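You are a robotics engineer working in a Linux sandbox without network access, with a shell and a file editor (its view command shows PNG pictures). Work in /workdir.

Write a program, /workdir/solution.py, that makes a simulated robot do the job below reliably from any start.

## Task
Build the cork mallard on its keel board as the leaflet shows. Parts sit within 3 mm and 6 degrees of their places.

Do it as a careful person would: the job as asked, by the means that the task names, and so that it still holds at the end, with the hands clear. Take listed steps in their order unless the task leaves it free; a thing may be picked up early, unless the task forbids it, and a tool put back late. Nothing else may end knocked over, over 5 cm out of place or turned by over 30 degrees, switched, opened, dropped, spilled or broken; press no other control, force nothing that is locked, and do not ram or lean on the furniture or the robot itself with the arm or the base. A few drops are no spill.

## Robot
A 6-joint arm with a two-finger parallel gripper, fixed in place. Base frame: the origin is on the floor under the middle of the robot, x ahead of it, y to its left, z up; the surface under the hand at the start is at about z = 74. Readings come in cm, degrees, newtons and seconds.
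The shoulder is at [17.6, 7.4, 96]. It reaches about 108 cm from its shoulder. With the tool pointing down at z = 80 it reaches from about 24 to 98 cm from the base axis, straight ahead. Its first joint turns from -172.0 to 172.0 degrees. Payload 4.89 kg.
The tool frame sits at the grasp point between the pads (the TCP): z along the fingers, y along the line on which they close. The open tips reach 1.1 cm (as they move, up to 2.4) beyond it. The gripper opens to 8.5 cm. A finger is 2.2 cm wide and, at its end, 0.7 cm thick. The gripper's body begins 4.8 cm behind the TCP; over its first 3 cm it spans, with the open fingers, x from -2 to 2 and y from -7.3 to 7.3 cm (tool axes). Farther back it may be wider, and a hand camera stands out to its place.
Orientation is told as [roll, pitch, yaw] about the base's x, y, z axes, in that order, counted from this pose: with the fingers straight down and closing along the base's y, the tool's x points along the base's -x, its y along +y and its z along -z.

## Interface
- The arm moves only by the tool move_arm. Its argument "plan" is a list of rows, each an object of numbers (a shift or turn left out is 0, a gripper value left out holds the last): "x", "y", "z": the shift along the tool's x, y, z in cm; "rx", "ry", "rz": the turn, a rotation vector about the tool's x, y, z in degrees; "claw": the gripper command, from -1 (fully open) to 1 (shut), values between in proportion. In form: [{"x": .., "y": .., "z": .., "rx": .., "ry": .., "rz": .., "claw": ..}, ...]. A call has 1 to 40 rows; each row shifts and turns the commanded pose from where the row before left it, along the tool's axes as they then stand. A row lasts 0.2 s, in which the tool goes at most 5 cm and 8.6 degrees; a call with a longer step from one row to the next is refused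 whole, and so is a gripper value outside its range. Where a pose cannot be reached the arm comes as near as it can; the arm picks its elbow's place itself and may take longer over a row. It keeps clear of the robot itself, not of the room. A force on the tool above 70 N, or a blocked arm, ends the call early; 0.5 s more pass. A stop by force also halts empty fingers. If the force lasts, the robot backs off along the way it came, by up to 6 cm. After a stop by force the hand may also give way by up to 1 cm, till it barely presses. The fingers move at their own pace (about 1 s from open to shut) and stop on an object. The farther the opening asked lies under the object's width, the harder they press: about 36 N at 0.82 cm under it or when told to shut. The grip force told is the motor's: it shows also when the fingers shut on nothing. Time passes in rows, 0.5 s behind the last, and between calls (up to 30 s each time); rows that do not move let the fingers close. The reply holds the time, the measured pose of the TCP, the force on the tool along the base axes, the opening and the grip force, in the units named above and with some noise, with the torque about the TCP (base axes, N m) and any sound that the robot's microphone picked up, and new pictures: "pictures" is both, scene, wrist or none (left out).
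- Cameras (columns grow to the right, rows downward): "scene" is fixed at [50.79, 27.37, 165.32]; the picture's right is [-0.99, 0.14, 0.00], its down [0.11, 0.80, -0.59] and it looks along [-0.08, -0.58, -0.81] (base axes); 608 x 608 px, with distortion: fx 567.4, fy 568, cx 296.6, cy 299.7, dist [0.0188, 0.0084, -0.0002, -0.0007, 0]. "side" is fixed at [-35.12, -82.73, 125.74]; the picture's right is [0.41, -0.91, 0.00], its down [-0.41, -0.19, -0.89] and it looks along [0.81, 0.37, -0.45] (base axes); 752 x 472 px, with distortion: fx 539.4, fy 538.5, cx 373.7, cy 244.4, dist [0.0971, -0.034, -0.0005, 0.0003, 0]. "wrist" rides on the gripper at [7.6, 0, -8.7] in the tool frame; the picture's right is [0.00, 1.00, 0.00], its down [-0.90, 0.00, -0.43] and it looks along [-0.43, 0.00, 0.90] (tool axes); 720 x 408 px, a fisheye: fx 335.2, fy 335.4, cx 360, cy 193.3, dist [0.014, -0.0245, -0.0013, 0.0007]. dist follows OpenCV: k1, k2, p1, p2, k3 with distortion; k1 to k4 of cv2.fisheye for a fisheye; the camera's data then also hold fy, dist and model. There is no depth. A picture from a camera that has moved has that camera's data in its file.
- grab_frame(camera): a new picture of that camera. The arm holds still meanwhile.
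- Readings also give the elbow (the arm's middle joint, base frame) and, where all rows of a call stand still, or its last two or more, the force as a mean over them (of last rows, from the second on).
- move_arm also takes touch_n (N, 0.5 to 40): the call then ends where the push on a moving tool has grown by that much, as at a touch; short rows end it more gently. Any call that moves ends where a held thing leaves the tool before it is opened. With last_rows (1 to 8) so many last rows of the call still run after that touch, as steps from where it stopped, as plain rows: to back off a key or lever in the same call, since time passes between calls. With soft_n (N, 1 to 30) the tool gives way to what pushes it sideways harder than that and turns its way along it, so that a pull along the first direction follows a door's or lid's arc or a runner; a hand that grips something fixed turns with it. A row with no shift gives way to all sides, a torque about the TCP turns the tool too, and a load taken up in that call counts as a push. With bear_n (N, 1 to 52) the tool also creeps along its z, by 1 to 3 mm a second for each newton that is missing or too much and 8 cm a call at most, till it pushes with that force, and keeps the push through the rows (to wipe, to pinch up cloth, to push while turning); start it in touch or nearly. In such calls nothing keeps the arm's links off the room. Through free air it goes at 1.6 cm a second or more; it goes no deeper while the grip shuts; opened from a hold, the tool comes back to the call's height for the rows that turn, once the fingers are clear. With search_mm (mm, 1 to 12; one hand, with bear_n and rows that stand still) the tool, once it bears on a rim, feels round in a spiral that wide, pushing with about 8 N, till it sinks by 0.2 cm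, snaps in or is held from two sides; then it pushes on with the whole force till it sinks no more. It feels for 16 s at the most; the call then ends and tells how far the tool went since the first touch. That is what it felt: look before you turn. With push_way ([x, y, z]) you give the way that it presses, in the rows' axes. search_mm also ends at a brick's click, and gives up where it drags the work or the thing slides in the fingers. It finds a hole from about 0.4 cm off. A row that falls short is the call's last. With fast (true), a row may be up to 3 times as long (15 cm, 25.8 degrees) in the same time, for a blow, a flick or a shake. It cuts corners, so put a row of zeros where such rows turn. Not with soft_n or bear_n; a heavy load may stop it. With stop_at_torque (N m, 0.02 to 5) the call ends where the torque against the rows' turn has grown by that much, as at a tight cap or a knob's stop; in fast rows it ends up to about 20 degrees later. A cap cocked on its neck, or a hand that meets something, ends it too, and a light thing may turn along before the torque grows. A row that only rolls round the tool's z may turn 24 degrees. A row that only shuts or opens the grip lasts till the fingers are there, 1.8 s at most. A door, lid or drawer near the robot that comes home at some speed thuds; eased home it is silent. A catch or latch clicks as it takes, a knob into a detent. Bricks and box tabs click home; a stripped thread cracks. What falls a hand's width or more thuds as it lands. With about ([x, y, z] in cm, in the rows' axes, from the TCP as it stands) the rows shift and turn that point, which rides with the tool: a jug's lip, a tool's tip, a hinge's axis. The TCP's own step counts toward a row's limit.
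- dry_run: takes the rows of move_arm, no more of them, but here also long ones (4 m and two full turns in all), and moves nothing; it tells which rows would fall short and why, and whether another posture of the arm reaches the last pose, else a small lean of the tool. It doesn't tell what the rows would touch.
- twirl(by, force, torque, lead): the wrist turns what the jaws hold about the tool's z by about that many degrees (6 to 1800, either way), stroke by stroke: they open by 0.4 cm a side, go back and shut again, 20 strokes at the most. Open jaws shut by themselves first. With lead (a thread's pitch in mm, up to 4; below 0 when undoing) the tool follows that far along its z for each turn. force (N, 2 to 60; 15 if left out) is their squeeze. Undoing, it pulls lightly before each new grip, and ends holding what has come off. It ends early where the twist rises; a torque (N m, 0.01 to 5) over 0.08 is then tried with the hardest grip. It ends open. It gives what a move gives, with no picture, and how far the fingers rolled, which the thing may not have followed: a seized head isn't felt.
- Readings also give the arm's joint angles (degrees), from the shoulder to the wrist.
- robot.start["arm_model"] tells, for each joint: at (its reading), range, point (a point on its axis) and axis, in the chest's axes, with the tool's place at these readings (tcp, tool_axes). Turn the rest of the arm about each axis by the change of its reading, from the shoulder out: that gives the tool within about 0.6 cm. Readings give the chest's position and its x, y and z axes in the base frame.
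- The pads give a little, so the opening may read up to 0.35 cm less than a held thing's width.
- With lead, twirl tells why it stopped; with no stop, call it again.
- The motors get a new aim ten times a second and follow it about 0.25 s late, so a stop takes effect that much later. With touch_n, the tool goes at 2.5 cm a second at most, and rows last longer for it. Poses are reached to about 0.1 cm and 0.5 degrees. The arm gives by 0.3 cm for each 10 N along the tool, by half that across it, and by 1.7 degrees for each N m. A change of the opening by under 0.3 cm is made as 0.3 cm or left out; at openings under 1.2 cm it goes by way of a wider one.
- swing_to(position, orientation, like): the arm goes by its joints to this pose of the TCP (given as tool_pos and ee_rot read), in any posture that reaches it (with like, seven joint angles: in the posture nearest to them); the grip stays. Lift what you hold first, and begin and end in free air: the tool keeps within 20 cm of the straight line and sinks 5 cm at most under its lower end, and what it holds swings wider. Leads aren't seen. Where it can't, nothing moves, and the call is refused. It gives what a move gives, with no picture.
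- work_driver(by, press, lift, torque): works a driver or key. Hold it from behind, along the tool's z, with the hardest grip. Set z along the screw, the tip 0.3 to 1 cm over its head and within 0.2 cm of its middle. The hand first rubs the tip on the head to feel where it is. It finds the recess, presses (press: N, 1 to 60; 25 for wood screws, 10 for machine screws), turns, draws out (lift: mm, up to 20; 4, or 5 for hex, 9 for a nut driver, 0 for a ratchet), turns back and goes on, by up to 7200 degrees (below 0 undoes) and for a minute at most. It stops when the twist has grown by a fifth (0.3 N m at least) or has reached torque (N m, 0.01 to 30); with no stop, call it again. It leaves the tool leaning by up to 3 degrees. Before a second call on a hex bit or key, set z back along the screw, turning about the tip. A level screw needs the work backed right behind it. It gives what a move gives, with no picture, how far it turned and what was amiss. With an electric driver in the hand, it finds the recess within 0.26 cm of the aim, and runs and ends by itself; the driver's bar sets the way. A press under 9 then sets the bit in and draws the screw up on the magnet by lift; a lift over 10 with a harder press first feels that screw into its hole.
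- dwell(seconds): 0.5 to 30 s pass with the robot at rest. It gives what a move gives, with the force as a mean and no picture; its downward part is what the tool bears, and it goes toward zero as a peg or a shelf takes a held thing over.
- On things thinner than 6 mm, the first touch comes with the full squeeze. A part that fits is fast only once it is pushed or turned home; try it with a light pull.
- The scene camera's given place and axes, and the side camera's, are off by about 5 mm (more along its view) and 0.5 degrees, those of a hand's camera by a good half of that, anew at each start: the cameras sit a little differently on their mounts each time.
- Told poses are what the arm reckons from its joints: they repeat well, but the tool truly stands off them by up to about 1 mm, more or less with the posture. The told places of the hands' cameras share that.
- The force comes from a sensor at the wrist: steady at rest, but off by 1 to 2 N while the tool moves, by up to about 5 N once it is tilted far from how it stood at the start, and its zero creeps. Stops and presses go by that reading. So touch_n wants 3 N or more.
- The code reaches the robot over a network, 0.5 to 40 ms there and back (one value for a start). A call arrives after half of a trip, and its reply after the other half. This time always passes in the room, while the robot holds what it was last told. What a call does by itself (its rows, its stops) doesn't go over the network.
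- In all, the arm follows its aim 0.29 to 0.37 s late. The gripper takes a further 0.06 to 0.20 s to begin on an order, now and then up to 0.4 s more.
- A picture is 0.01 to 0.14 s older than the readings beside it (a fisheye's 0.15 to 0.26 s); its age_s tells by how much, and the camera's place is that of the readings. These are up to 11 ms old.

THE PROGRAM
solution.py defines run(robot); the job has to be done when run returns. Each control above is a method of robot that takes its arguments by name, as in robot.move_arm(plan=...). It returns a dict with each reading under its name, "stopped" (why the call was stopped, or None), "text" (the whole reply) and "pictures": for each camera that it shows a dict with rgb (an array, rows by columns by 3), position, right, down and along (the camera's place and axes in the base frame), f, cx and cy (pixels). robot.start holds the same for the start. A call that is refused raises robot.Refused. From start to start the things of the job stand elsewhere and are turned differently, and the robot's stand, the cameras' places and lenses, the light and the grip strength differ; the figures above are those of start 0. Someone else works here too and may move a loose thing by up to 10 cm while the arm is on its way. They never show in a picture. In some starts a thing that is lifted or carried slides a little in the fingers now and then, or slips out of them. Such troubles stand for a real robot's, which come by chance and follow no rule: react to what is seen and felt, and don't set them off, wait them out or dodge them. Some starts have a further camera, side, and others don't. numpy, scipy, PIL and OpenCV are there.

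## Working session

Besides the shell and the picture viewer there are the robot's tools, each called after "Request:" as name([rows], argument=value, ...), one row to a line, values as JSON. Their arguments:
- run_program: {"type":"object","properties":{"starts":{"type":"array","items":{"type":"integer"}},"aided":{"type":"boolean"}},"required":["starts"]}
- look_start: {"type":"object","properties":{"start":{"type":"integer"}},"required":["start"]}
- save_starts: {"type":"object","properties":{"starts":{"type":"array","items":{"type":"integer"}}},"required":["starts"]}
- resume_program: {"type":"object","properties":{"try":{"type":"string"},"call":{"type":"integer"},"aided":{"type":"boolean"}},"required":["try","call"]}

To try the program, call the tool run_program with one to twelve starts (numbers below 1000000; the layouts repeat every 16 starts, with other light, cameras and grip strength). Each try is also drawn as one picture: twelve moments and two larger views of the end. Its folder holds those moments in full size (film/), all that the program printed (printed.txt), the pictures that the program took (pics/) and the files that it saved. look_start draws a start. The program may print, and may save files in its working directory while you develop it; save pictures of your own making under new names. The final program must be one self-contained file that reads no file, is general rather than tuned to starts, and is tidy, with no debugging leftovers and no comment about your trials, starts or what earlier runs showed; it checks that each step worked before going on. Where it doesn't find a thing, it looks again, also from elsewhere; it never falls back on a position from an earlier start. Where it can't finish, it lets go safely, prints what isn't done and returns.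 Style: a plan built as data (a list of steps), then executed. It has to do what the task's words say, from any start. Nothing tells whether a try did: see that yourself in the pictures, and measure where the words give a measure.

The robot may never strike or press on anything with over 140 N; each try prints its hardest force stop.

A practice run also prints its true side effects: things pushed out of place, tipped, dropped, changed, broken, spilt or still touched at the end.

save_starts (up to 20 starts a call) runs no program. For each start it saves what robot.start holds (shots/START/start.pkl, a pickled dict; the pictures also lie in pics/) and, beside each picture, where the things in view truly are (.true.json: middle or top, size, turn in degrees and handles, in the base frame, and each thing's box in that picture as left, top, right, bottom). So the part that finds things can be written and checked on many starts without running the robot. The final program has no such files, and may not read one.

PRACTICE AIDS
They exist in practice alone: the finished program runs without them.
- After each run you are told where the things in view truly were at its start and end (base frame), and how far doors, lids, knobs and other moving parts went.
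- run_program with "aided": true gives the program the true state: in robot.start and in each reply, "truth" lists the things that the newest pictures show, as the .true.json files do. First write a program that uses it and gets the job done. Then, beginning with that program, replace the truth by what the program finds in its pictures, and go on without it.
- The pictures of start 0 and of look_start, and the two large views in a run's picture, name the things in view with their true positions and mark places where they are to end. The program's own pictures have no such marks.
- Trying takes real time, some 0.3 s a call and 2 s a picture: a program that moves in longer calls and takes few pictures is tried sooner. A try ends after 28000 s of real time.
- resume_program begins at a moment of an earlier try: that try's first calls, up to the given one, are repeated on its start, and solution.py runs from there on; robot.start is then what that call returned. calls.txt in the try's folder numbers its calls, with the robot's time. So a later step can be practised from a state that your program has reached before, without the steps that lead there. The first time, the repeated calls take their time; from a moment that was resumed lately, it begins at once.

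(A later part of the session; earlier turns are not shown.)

View /workdir/v/a.png

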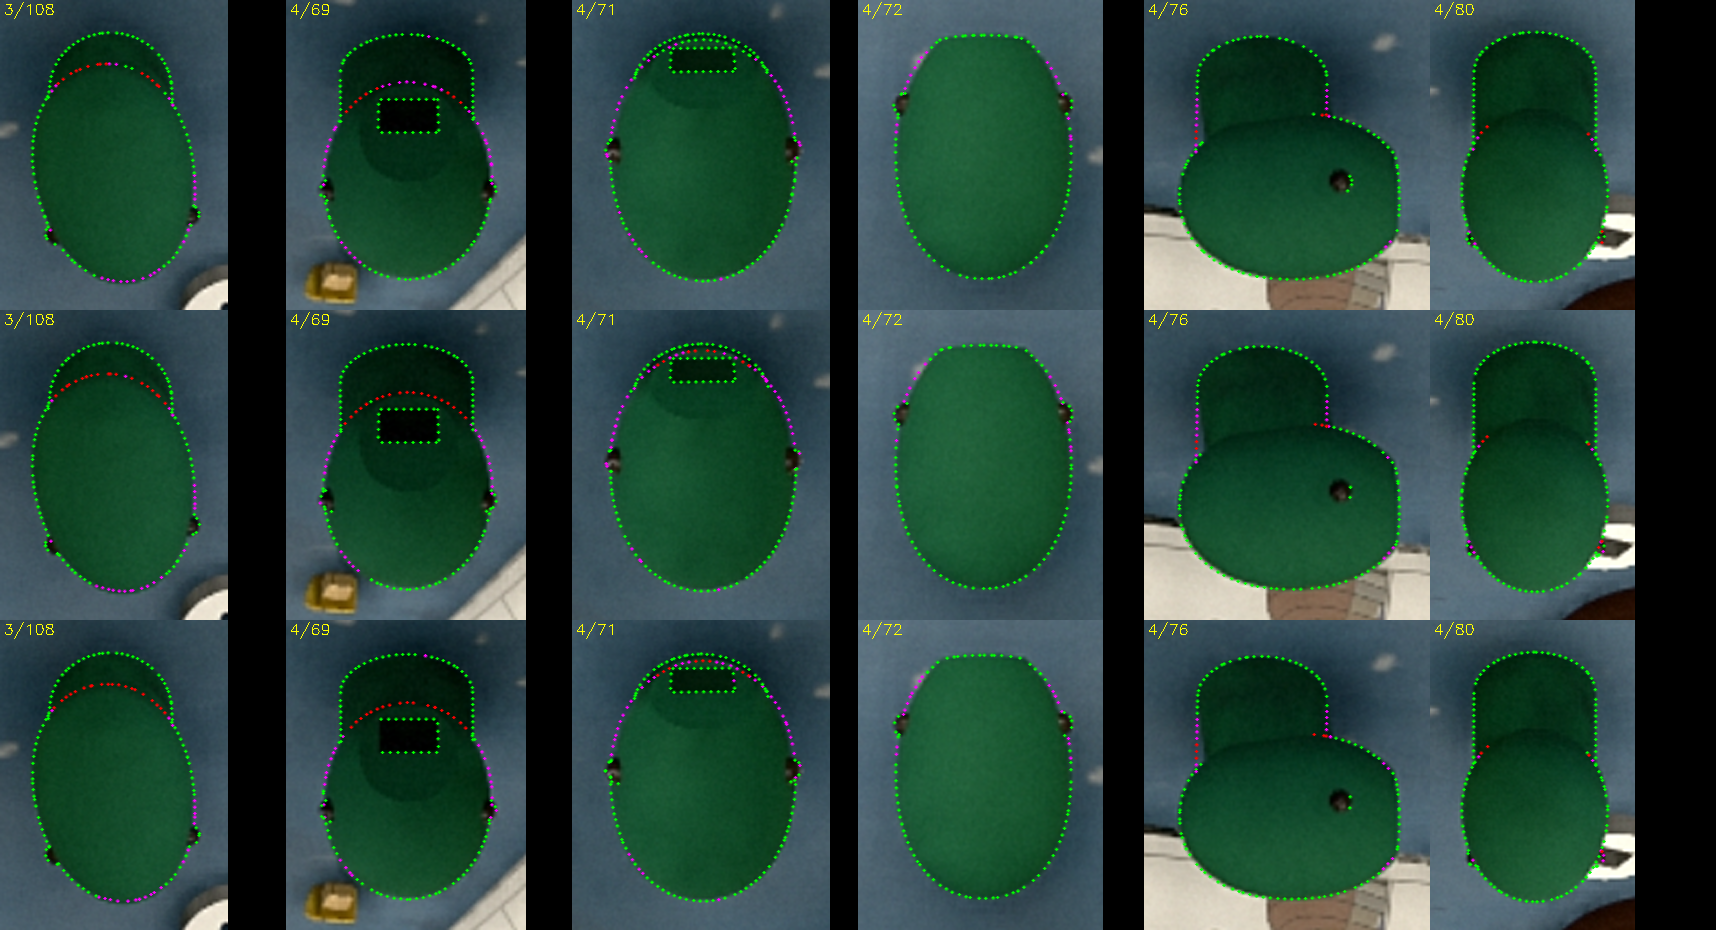

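```bash
cd /workdir; ls; wc -l src/*; cat src/a_vision.py
```

```text
ba.py
cam.py
col.py
hz.py
lib0.py
m1.py
m2.py
m3.py
m4.py
m5.py
meas.py
mont.py
mount0.npy
pics
proto.py
runs
shapefit.py
shots
solution.py
src
start0
v
  361 src/a_vision.py
  114 src/b_parts.py
  107 src/c_arm.py
  582 total
import itertools
from dataclasses import dataclass, field
from typing import NamedTuple

import cv2
import numpy as np
from scipy.spatial import ConvexHull
from scipy.spatial.transform import Rotation

# ---------------------------------------------------------------- poses (4 x 4, cm, degrees)

EX, EY, EZ = np.eye(3)


def pose(at=(0, 0, 0), turn=(0, 0, 0)):
    """A pose from a position and a rotation vector."""
    result = np.eye(4)
    result[:3, :3] = Rotation.from_rotvec(turn, degrees=True).as_matrix()
    result[:3, 3] = at
    return result


def flat(x, y, z, yaw=0.0):
    return pose((x, y, z), (0, 0, yaw))


def inverse(frame):
    result = np.eye(4)
    result[:3, :3] = frame[:3, :3].T
    result[:3, 3] = -frame[:3, :3].T @ frame[:3, 3]
    return result


def apply(frame, points):
    return np.asarray(points, float) @ frame[:3, :3].T + frame[:3, 3]


def shifted(frame, by):
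    return pose(by) @ frame


def turn_of(frame):
    return Rotation.from_matrix(frame[:3, :3]).as_rotvec(degrees=True)


def yaw_of(frame):
    return np.degrees(np.arctan2(frame[1, 0], frame[0, 0]))


def wrap(angle, period=360.0):
    return (angle + period / 2) % period - period / 2


def unit(vectors):
    vectors = np.asarray(vectors, float)
    return vectors / np.maximum(np.linalg.norm(vectors, axis=-1, keepdims=True), 1e-12)


def norm(vector):
    return float(np.linalg.norm(vector))


# ---------------------------------------------------------------- shapes

# How the colour changes across an edge: this mix of red, green and blue falls going outward.
LIGHT = (0.6, 0.4, 0.0)
SHADE = (-0.5, -0.5, 0.0)
WARM = (0.9, 0.0, -0.9)
GREEN = (-0.6, 1.2, -0.6)
ANY = (0.0, 0.0, 0.0)


class Solid:
    """A convex body; its outline, and its sharp upper edges if 'crease' is set, show in pictures."""

    def __init__(self, points, outline=None, crease=None, keep=None):
        self.points = np.asarray(points, float)
        hull = ConvexHull(self.points)
        self.planes = np.unique(hull.equations.round(5), axis=0)
        face, corner = np.nonzero(hull.neighbors > np.arange(len(hull.neighbors))[:, None])
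        ends = np.stack([hull.simplices[face, (corner + k) % 3] for k in (1, 2)], 1)
        normals = np.stack([hull.equations[face, :3], hull.equations[hull.neighbors[face, corner], :3]], 1)
        normals = np.where(normals[:, :1, 2:] >= normals[:, 1:, 2:], normals, normals[:, ::-1])
        used = np.sum(normals[:, 0] * normals[:, 1], 1) < 0.99999
        if keep:
            used &= keep(self.points[ends].mean(1))
        self.ends, self.normals = ends[used], normals[used]
        self.outline, self.crease = outline, crease

    def covers(self, eye, points):
        """Which of the points lie behind this body, seen from the eye."""
        height = self.planes[:, :3] @ eye + self.planes[:, 3] + 0.01
        rate = (points - eye) @ self.planes[:, :3].T
        share = -height / np.where(np.abs(rate) < 1e-9, 1e-9, rate)
        enter = np.where(rate < 0, share, 0).max(1)
        leave = np.where(rate >= 0, share, 1).min(1)
        return enter < np.minimum(leave, 1)


class Rim:
    """The mouth of a hole (or a marking) on a flat face, listed anticlockwise about the face's normal."""

    def __init__(self, points, outline=LIGHT, crease=LIGHT, face=EZ, closed=True):
        self.points = np.asarray(points, float)
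        index = np.arange(len(self.points) - (not closed))
        self.ends = np.stack([index, (index + 1) % len(self.points)], 1)
        walls = unit(np.cross(face, self.points[self.ends[:, 1]] - self.points[self.ends[:, 0]]))
        self.normals = np.stack([np.broadcast_to(face, walls.shape), walls], 1)
        self.outline, self.crease = outline, crease


class Shape:
    def __init__(self, *pieces):
        self.pieces = pieces
        self.solids = [piece for piece in pieces if isinstance(piece, Solid)]
        self.points = np.concatenate([piece.points for piece in pieces])
        self.low, self.high = self.points.min(0), self.points.max(0)
        self.middle = (self.low + self.high) / 2

    def edges(self, eye, spacing):
        """Points on the edges that show from the eye: place, direction, way out, tone and piece."""
        found = []
        for number, piece in enumerate(self.pieces):
            first, last = piece.points[piece.ends[:, 0]], piece.points[piece.ends[:, 1]]
            sight = unit(eye - (first + last) / 2)
            facing = np.sum(piece.normals * sight[:, None], 2)
            shows = facing > 0
            outline = shows[:, 0] & ~shows[:, 1] if isinstance(piece, Rim) else shows[:, 0] != shows[:, 1]
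            sharp = np.sum(piece.normals[:, 0] * piece.normals[:, 1], 1) < 0.6
            crease = shows.all(1) & sharp & (facing[:, 1] > 0.03)
            for chosen, tone in ((outline, piece.outline), (crease, piece.crease)):
                index = np.nonzero(chosen)[0]
                if tone is None or not len(index):
                    continue
                run = last[index] - first[index]
                length = np.linalg.norm(np.cross(run, sight[index]), axis=1) / spacing
                total = np.cumsum(length)
                marks = np.arange(0.5, total[-1])
                which = np.searchsorted(total, marks)
                share = 1 - (total[which] - marks) / length[which]
                index, run = index[which], run[which]
                place = first[index] + share[:, None] * run
                upper, lower = piece.normals[index, 0], piece.normals[index, 1]
                across = unit(np.cross(run, sight[index]))
                out = upper + lower if chosen is outline else lower - upper
                across *= np.sign(np.sum(across * out, 1))[:, None]
                seen = np.ones(len(place), bool)
                for solid in self.solids:
                    if solid is not piece and not (isinstance(piece, Rim) and solid is self.solids[0]):
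                        seen &= ~solid.covers(eye, place + 0.06 * across)
                found.append(np.column_stack([place, unit(run), across, np.tile(tone, (len(place), 1)),
                                              np.full(len(place), number), piece.ends[index], share])[seen])
        return np.concatenate(found) if found else np.zeros((0, 16))


def at_height(outline, z):
    return np.column_stack([outline, np.full(len(outline), z)])


def stack(*layers):
    return np.concatenate([at_height(outline, z) for outline, z in layers])


def circle(radius, x=0.0, count=32):
    angle = np.arange(count) * 2 * np.pi / count
    return np.column_stack([x + radius * np.cos(angle), radius * np.sin(angle)])


def oblong(half_x, half_y, x=0.0, corner=0.0):
    if not corner:
        return np.array([(half_x, -half_y), (half_x, half_y), (-half_x, half_y), (-half_x, -half_y)]) + (x, 0)
    half = np.array([(half_x - corner, -half_y), (half_x, corner - half_y),
                     (half_x, half_y - corner), (half_x - corner, half_y)])
    return np.concatenate([half, -half]) + (x, 0)


def egg(x, half_length, half_width, taper=0.12, power=2.4, count=64):
    angle = (np.arange(count) + 0.5) * 2 * np.pi / count
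    along, across = (np.sign(wave) * np.abs(wave) ** (2 / power) for wave in (np.cos(angle), np.sin(angle)))
    return np.column_stack([x + half_length * along, half_width * across * (1 + taper * along)])


def ball(middle, radii, count=12):
    lift = (np.arange(count) + 0.5) * np.pi / count
    points = stack(*[(circle(np.sin(a), count=2 * count), np.cos(a)) for a in lift])
    return np.asarray(middle) + points[:, [2, 0, 1]] * radii


def block(low, high):
    return np.array(list(itertools.product(*zip(low, high))), float)


def tip_reach(opening):
    """How far the fingertips stand beyond the TCP; they swing on 5.7 cm links."""
    return 5.7 * np.sqrt(1 - (opening / 11.4 - 0.104) ** 2) - 3.27


def hand_blocks(opening):
    """The fingers and the gripper's body as boxes (low and high corners) in the tool frame."""
    tip, half = tip_reach(opening), opening / 2
    blocks = [((-2.0, -7.3, -8.0), (2.0, 7.3, -4.8))]
    for side in (-1, 1):
        for depth, inner, outer, top, bottom in ((1.1, half, half + 0.8, tip - 3.9, tip),
                                                 (0.8, half, half + 1.5, tip - 3.9, tip - 1.9),
                                                 (1.9, half + 0.2, half + 3.2, -4.8, tip - 3.7)):
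            near, far = sorted((side * inner, side * outer))
            blocks.append(((-depth, near, top), (depth, far, bottom)))
    return blocks


# ---------------------------------------------------------------- pictures

class View:
    """One picture with its lens and the told place of its camera."""

    def __init__(self, picture, tool=None, opening=None):
        self.rgb = cv2.GaussianBlur(np.asarray(picture["rgb"], np.float32), (0, 0), 0.6)
        self.focal = np.array([picture["f"], picture.get("fy", picture["f"])], float)
        self.centre = np.array([picture["cx"], picture["cy"]], float)
        self.dist = np.append(np.asarray(picture.get("dist", ()), float), np.zeros(5))[:5]
        self.fisheye = picture.get("model") == "fisheye"
        self.told = pose(picture["position"])
        axes = np.column_stack([picture["right"], picture["down"], picture["along"]])
        self.told[:3, :3] = Rotation.from_matrix(axes).as_matrix()
        self.tool = tool
        self.hand = [] if tool is None else [Solid(block(np.subtract(low, 0.12), np.add(high, 0.12)))
                                             for low, high in hand_blocks(opening)]

    def camera(self, mount):
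        """The camera's pose; 'mount' corrects how the hand camera sits on the gripper."""
        return self.told if self.tool is None else self.told @ pose(mount[:3], mount[3:])

    def pixels(self, points):
        """Where points, given in the camera's frame, show."""
        k = self.dist
        if self.fisheye:
            radius = np.maximum(np.hypot(points[..., :1], points[..., 1:2]), 1e-9)
            angle = np.arctan2(radius, points[..., 2:])
            bent = angle * np.polyval([k[3], k[2], k[1], k[0], 1], angle ** 2)
            return points[..., :2] * bent / radius * self.focal + self.centre
        depth = np.maximum(points[..., 2], 1e-3)
        x, y = (np.clip(points[..., axis] / depth, -1.2, 1.2) for axis in (0, 1))
        square = x * x + y * y
        gain = np.polyval([k[4], k[1], k[0], 1], square)
        return np.stack([x * gain + 2 * k[2] * x * y + k[3] * (square + 2 * x * x),
                         y * gain + 2 * k[3] * x * y + k[2] * (square + 2 * y * y)], -1) * self.focal + self.centre

    def inside(self, pixels, margin=2):
        height, width = self.rgb.shape[:2]
        within = ((pixels > margin) & (pixels < (width - 1 - margin, height - 1 - margin))).all(-1)
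        if self.fisheye:
            within &= np.linalg.norm(pixels - self.centre, axis=-1) < width / 2 - 8 - margin
        return within

    def colours(self, pixels):
        grid = pixels.reshape(len(pixels), -1, 2).astype(np.float32)
        values = cv2.remap(self.rgb, grid[..., 0], grid[..., 1], cv2.INTER_LINEAR, borderMode=cv2.BORDER_REPLICATE)
        return values.reshape(pixels.shape[:-1] + (3,))

    def behind_hand(self, eye, points):
        hidden = np.zeros(len(points), bool)
        for solid in self.hand:
            hidden |= solid.covers(apply(inverse(self.tool), eye), apply(inverse(self.tool), points))
        return hidden

    def find_edges(self, pixels, outward, tones, reach):
        """Along each outward direction, the distance (pixels) to the likeliest edge, and its contrast."""
        steps = np.arange(-np.ceil(2 * reach) - 3, np.ceil(2 * reach) + 4) / 2
        sideways = outward[:, ::-1] * (1, -1)
        line = pixels[:, None] + steps[None, :, None] * outward[:, None]
        profile = sum(self.colours(line + shift * sideways[:, None]) for shift in (-1.0, 0.0, 1.0)) / 3
        fall = profile[:, :-4] + profile[:, 1:-3] - profile[:, 3:-1] - profile[:, 4:]
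        contrast = np.where(tones.any(1)[:, None], np.sum(fall * tones[:, None], 2),
                            0.6 * np.linalg.norm(fall, axis=2)) / 2
        before, middle, after = contrast[:, :-2], contrast[:, 1:-1], contrast[:, 2:]
        steps = steps[3:-3]
        merit = np.sqrt(np.maximum(middle, 0)) * np.exp(-0.7 * (steps / reach) ** 2)
        merit *= (middle >= before) & (middle > after)
        rows, best = np.arange(len(pixels)), merit.argmax(1)
        before, middle, after = before[rows, best], middle[rows, best], after[rows, best]
        fine = 0.25 * (before - after) / np.minimum(before - 2 * middle + after, -1e-6)
        return steps[best] + np.clip(fine, -0.25, 0.25), np.where(merit[rows, best] > 0, middle, 0)


def match_edges(view, camera, shape, place, reach, others=(), spacing=3.0):
    """Pair the edges of the shape at 'place' with those in the picture; None if too little shows."""
    to_camera = inverse(camera) @ place
    eye = inverse(to_camera)[:3, 3]
    edges = shape.edges(eye, spacing * norm(eye - shape.middle) / view.focal[0])
    pixels = view.pixels(apply(to_camera, edges[:, :3]))
    points = apply(place, edges[:, :3])
    seen = view.inside(pixels) & ~view.behind_hand(camera[:3, 3], points)
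    for other, other_place in others:
        back = inverse(other_place)
        for solid in other.solids:
            seen &= ~solid.covers(apply(back, camera[:3, 3]), apply(back, points))
    if seen.sum() < 8:
        return None
    edges, pixels = edges[seen], pixels[seen]
    along, across = (view.pixels(apply(to_camera, edges[:, :3] + 0.01 * edges[:, k:k + 3])) - pixels for k in (3, 6))
    outward = unit(along[:, ::-1] * (1, -1))
    outward *= np.sign(np.sum(outward * across, 1))[:, None]
    offset, contrast = view.find_edges(pixels, outward, edges[:, 9:12], reach)
    return {"edges": edges, "points": edges[:, :3], "outward": outward, "offset": offset, "pixels": pixels + offset[:, None] * outward,
            "weight": np.clip((contrast - 2.0) / 10.0, 0, 1)}


def settle(misses, values, spread, scale, rounds=3):
    """Robust Gauss-Newton steps; 'spread' is how far each value is expected to lie from zero."""
    free = np.nonzero(spread > 0)[0]
    values = np.array(values, float)
    miss, weight = misses(values)
    slopes = np.column_stack([(misses(values + 0.01 * np.eye(len(values))[k])[0] - miss) / 0.01 for k in free])
    prior = 1 / spread[free] ** 2
    for _ in range(rounds):
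        trust = weight / (1 + (miss / scale) ** 2) ** 2 / max(1.0, scale) ** 2
        stiffness = slopes.T @ (trust[:, None] * slopes) + np.diag(prior)
        step = -np.linalg.solve(stiffness, slopes.T @ (trust * miss) + prior * values[free])
        values[free] += step
        miss = miss + slopes @ step
    return values


class Fit(NamedTuple):
    place: np.ndarray
    score: float
    mount: np.ndarray


def fit_shape(shape, place, views, mount, spread, reaches, pivot=None, others=(), mount_spread=(0,) * 6):
    """Move the shape from 'place' till its edges lie on those in the views.

    'spread' tells how freely it shifts and turns in the axes of 'pivot' (its own, if left out), and 'reaches'
    how many pixels away edges are sought in each round. The score is the share of its edges that were found.
    """
    pivot = place if pivot is None else pivot
    own = inverse(pivot) @ place
    spread = np.concatenate([spread, mount_spread]).astype(float)
    values = np.zeros(12)

    def state(trial):
        return pivot @ pose(trial[:3], trial[3:6]) @ own, mount + trial[6:]

    def matches(reach):
        now, seat = state(values)
        pairs = [(view, match_edges(view, view.camera(seat), shape, now, reach, others)) for view in views]
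        return [(view, match) for view, match in pairs if match]

    def misses(trial):
        now, seat = state(trial)
        miss = [np.sum((view.pixels(apply(inverse(view.camera(seat)) @ now, match["points"])) - match["pixels"])
                       * match["outward"], 1) for view, match in pairs]
        return np.concatenate(miss), np.concatenate([match["weight"] for _, match in pairs])

    for reach in reaches:
        pairs = matches(reach)
        if pairs:
            values = settle(misses, values, spread, max(0.7, reach / 2.5))
    found = [np.minimum(2 * match["weight"], 1) * np.exp(-0.5 * match["offset"] ** 2) for _, match in matches(3)]
    now, seat = state(values)
    return Fit(now, float(np.concatenate(found + [np.zeros(4)]).mean()), seat)
```

```bash
cd /workdir; cat src/b_parts.py src/c_arm.py
```

```text
# ---------------------------------------------------------------- the kit

# Each part has x toward the duck's breast, z up and its underside at z = 0.
DOWN = pose(turn=(0, 180, 0))
POST_X, DOWEL_X = 8.0, -8.0
POST_TOP, DOWEL_TOP, PEG_TOP = 8.55, 6.06, 1.75
KEEL_HEIGHT = 4.25


def hand_at(x, y, z, heading):
    """The tool pointing down; its camera looks along the heading."""
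    return flat(x, y, z, heading) @ DOWN


def pin(outline, x, height):
    slim = outline * (1 - 0.13 / np.abs(outline).max())
    return stack((outline + (x, 0), 0), (outline + (x, 0), height - 0.17), (slim + (x, 0), height))


def keel_shape():
    board = stack((egg(0.2, 12.27, 5.3), 0), (egg(0.2, 11.87, 5.0), -0.6))
    return Shape(Solid(board, LIGHT, LIGHT, keep=lambda at: at[:, 2] > -0.01),
                 Solid(pin(oblong(0.69, 0.69), POST_X, POST_TOP), ANY),
                 Solid(pin(circle(0.5), DOWEL_X, DOWEL_TOP), ANY),
                 Solid(pin(circle(0.4), 2.4, PEG_TOP), SHADE),
                 Solid(pin(circle(0.4), -2.6, PEG_TOP), SHADE))


def ring_shape(top, bottom, height, tone, notched=False):
    pieces = [Solid(stack((top, height), (bottom, 0)), ANY, tone,
                    keep=lambda at: (at[:, 2] < 0.01) | (at[:, 0] > -9.5) | (not notched)),
              Rim(at_height(oblong(0.757, 0.757, POST_X), height)),
              Rim(at_height(circle(0.55, DOWEL_X), 0.76 if notched else height)),
              Rim(at_height(oblong(5.7, 2.8, 0.1, 1.4), height), WARM)]
    if notched:
        pieces.append(Rim(at_height([(-10, -1.87), (-6.2, -1.87), (-6.2, 1.87), (-10, 1.87)], height), closed=False))
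    return Shape(*pieces)


def back_shape():
    shelf = egg(-0.28, 10.21, 4.18)
    ridge = [(x, side * half, z) for side in (-1, 1) for x, half, z in
             ((2.4, 1.1, 2.0), (1.5, 1.1, 3.5), (-4.5, 1.1, 3.5), (-4.5, 1.1, 2.0), (-8.8, 0.3, 3.3), (-8.0, 0.45, 2.0))]
    return Shape(Solid(stack((egg(0.2, 11.41, 4.91), 0), (shelf, 0.94)), ANY, keep=lambda at: at[:, 2] < 0.01),
                 Rim(at_height(oblong(0.75, 0.75, POST_X), 0.94)),
                 Rim(at_height(shelf[np.r_[10:-12:-1]], 0.94), closed=False),
                 Solid(ridge))


def tail_shape():
    half = np.array([(1.61, 1.8), (-5.18, 1.8), (-6.48, 1.55), (-7.4, 1.0), (-7.79, 0.4)])
    outline = np.concatenate([half, half[::-1] * (1, -1)])
    return Shape(Solid(stack((outline, 0), (outline, 1.0)), LIGHT, LIGHT), Rim(at_height(circle(0.545), 1.0)),
                 Solid(block((-5.7, -0.36, 1.0), (-3.8, 0.36, 3.0))))


def disc_shape(radius, height, hole, tone):
    return Shape(Solid(stack((circle(radius), 0), (circle(radius), height)), tone, LIGHT), Rim(at_height(hole, height)))


def head_shape():
    skull = ball((0.85, 0, 3.83), (2.98, 2.02, 2.18), 16)
    face = np.column_stack([np.full(32, 3.42), circle(0.506) * (2.02, 2.18) + (0, 3.83)])
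    socket = np.column_stack([np.full(4, 3.42), oblong(0.635, 0.42) + (0, 3.44)])
    eyes = [Solid(ball((1.93, side * 1.72, 4.48), (0.27,) * 3, 5), (0.3, -1.2, 0)) for side in (-1, 1)]
    return Shape(Solid(np.concatenate([skull[skull[:, 0] < 3.35], face]), ANY),
                 Solid(stack((circle(1.83), 0), (circle(1.68), 3.0)), ANY, keep=lambda at: at[:, 2] < 2.5),
                 Rim(socket, (0, 1.5, 0), (0, 1.5, 0), EX), *eyes)


def bill_shape():
    sections = ((0, 1.0, 1.82), (2.0, 1.06, 1.09), (3.37, 0.99, 0.65), (3.93, 0.51, 0.47))
    body = [(x, side * (half - cut), z) for x, half, top in sections for side in (-1, 1)
            for z, cut in ((0.12, 0.08), (0.2, 0), (top - 0.08, 0), (top, 0.08))]
    tenon = [(x, side * (0.6 - cut), 0.876 + level * (0.38 - cut)) for x, cut in ((0, 0), (-1.38, 0), (-1.5, 0.12))
             for side in (-1, 1) for level in (-1, 1)]
    return Shape(Solid(body, (1, 0, -0.4)), Solid(tenon, (1, 0, -0.4), LIGHT, keep=lambda at: at[:, 0] < -0.01))


class Grip(NamedTuple):
    """Where the fingertips' middle stands on a part, and how wide the part is there."""
    tips: np.ndarray
    width: float


def grips(spots, width, headings=(0, 180)):
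    return [Grip(hand_at(*spot, heading), width) for spot in spots for heading in headings]


@dataclass(eq=False)
class Kind:
    name: str
    shape: Shape
    grips: list
    turns: tuple = (0,)


KEEL = Kind("keel board", keel_shape(), [])
WEIGHT = Kind("ballast weight", disc_shape(1.7, 1.38, circle(0.45), ANY), grips([(0, 0, 0.25)], 3.4, [0]),
              tuple(range(0, 360, 15)))
TAN_RING = Kind("tan cork ring", ring_shape(egg(0.2, 12.99, 5.6), egg(0, 12.2, 5.25), 1.8, WARM),
                grips([(0, 4.2, 0.3), (0, -4.2, 0.3)], 2.8))
DARK_RING = Kind("dark cork ring", ring_shape(egg(0.18, 12.77, 5.51), egg(0.2, 12.95, 5.6), 1.75, ANY),
                 grips([(0, 4.2, 0.3), (0, -4.2, 0.3)], 2.8))
NOTCHED_RING = Kind("notched cork ring", ring_shape(egg(0.05, 11.51, 4.9), egg(0.17, 12.92, 5.48), 1.75, WARM, True),
                    grips([(0, 4.1, 0.3), (0, -4.1, 0.3)], 2.6))
TAIL = Kind("tail board", tail_shape(), grips([(-4.9, 0, 0.2)], 3.6, (180, 0)))
BACK = Kind("cork back", back_shape(), grips([(-0.5, 0, 2.3)], 2.2, (180, 0)))
COLLAR = Kind("neck collar", disc_shape(1.96, 0.92, oblong(0.755, 0.755), LIGHT), grips([(0, 0, 0.2)], 3.92, [0]),
              (0, 90, 180, 270))
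HEAD = Kind("mallard head", head_shape(), grips([(1.0, 0, 2.6)], 4.04, (180, 0)))
BILL = Kind("bill", bill_shape(), grips([(1.6, 0, 0.3)], 2.1, (180, 0)))


# ---------------------------------------------------------------- the arm

FULL_OPENING = 8.5


def tool_pose(reading):
    result = pose(reading["tool_pos"])
    result[:3, :3] = Rotation.from_euler("xyz", reading["ee_rot"], degrees=True).as_matrix() @ DOWN[:3, :3]
    return result


def behind_tips(tips, opening):
    """The tool's pose when its fingertips stand at 'tips'."""
    return tips @ pose((0, 0, -tip_reach(opening)))


class Arm:
    """Keeps track of the commanded pose, and turns poses into rows."""

    def __init__(self, robot):
        self.robot = robot
        model = robot.start["arm_model"]
        chest = np.asarray(robot.start["chest position"], float)
        points, axes = np.asarray(model["point"]) + chest, np.asarray(model["axis"])
        self.base = points[0]
        self.length = sum(norm(np.cross(points[b] - points[a], axes[1])) for a, b in ((1, 3), (3, 4)))
        self.offset = (points[6] - points[0]) @ axes[1]
        self.link = abs((points[6] - points[5]) @ axes[5])
        self.hand = (model["tcp"] + chest - points[5]) @ axes[6]
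        self.roll_limit = model["range"][6][1] - 3
        self.claw = 1 - 2 * min(robot.start["gripper_width"] / FULL_OPENING, 1)
        self.read(robot.start)
        self.aim = self.tool

    def read(self, reading):
        self.reading = reading
        self.tool = tool_pose(reading)
        self.opening = reading["gripper_width"]
        self.force = np.asarray(reading["contact_force"], float)

    def joints(self, tool):
        """For a tool pose: how much reach is left (cm), the first joint's angle and the last one's."""
        wrist = tool[:3, 3] - self.hand * tool[:3, 2] - self.base
        swing = np.arctan2(wrist[1], wrist[0]) - np.arcsin(min(self.offset / np.hypot(*wrist[:2]), 1))
        axis = np.array([-np.sin(swing), np.cos(swing), 0])
        link = unit(np.cross(axis, tool[:3, 2]))
        spare = self.length - norm(np.cross(wrist + self.link * link, axis))
        return spare, np.degrees(swing), np.degrees(np.arctan2(-link @ tool[:3, 1], link @ tool[:3, 0]))

    def reaches(self, tool):
        spare, _, roll = self.joints(tool)
        return spare > 0.6 and abs(roll) < self.roll_limit

    def heading(self, tool):
        """The tool's heading, counted so that the last joint stays in its range between any two, and its lean."""
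        lean = np.cross(-EZ, tool[:3, 2])
        lean = unit(lean) * np.degrees(np.arccos(np.clip(-tool[2, 2], -1, 1)))
        _, swing, roll = self.joints(tool)
        return swing - roll + wrap(yaw_of(pose(turn=-lean) @ tool @ DOWN) - swing + roll), lean

    def between(self, first, last, step=4.5):
        """Poses on the straight way from the first (left out) to the last, a row apart."""
        start, end = (np.hstack([tool[:3, 3], *self.heading(tool)]) for tool in (first, last))
        change = end - start
        count = int(np.ceil(max(norm(change[:3]) / step, (abs(change[3]) + norm(change[4:])) / 8.2, 1e-3)))
        return [pose(at[:3], at[4:]) @ hand_at(0, 0, 0, at[3]) for at in np.linspace(start, end, count + 1)[1:]]

    def follow(self, poses, opening=None, still=1, pictures=None, **options):
        """Go through the poses, a row each; False if the arm was stopped on the way."""
        if opening is not None:
            self.claw = float(np.clip(1 - 2 * opening / FULL_OPENING, -1, 1))
        poses = list(poses)
        poses += [poses[-1] if poses else self.aim] * still
        for first in range(0, len(poses), 40):
            rows = []
            for target in poses[first:first + 40]:
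                step = inverse(self.aim) @ target
                amounts = map(float, np.round([*step[:3, 3], *turn_of(step), self.claw], 5))
                rows.append(dict(zip(("x", "y", "z", "rx", "ry", "rz", "claw"), amounts)))
                self.aim = target
            if pictures and first + 40 >= len(poses):
                options["pictures"] = pictures
            self.read(self.robot.move_arm(plan=rows, **options))
            if self.reading["stopped"]:
                self.aim = self.tool
                return False
        return True

    def move(self, *targets, step=4.5, **options):
        poses = []
        for first, last in zip((self.aim,) + targets, targets):
            poses += self.between(first, last, step)
        return self.follow(poses, **options)

    def trim(self):
        """In free air, take the commanded pose to lie within the arm's usual error of the measured one."""
        shift, turn = self.tool[:3, 3] - self.aim[:3, 3], turn_of(self.tool @ inverse(self.aim))
        aim = pose(turn=turn - np.clip(turn, -0.28, 0.28)) @ self.aim
        aim[:3, 3] = self.aim[:3, 3] + shift - np.clip(shift, -0.07, 0.07)
        self.aim = aim

    def view(self):
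        """A new picture of the hand camera."""
        self.follow([], still=2, pictures="wrist")
        return View(self.reading["pictures"]["wrist"], self.tool, self.opening)
```

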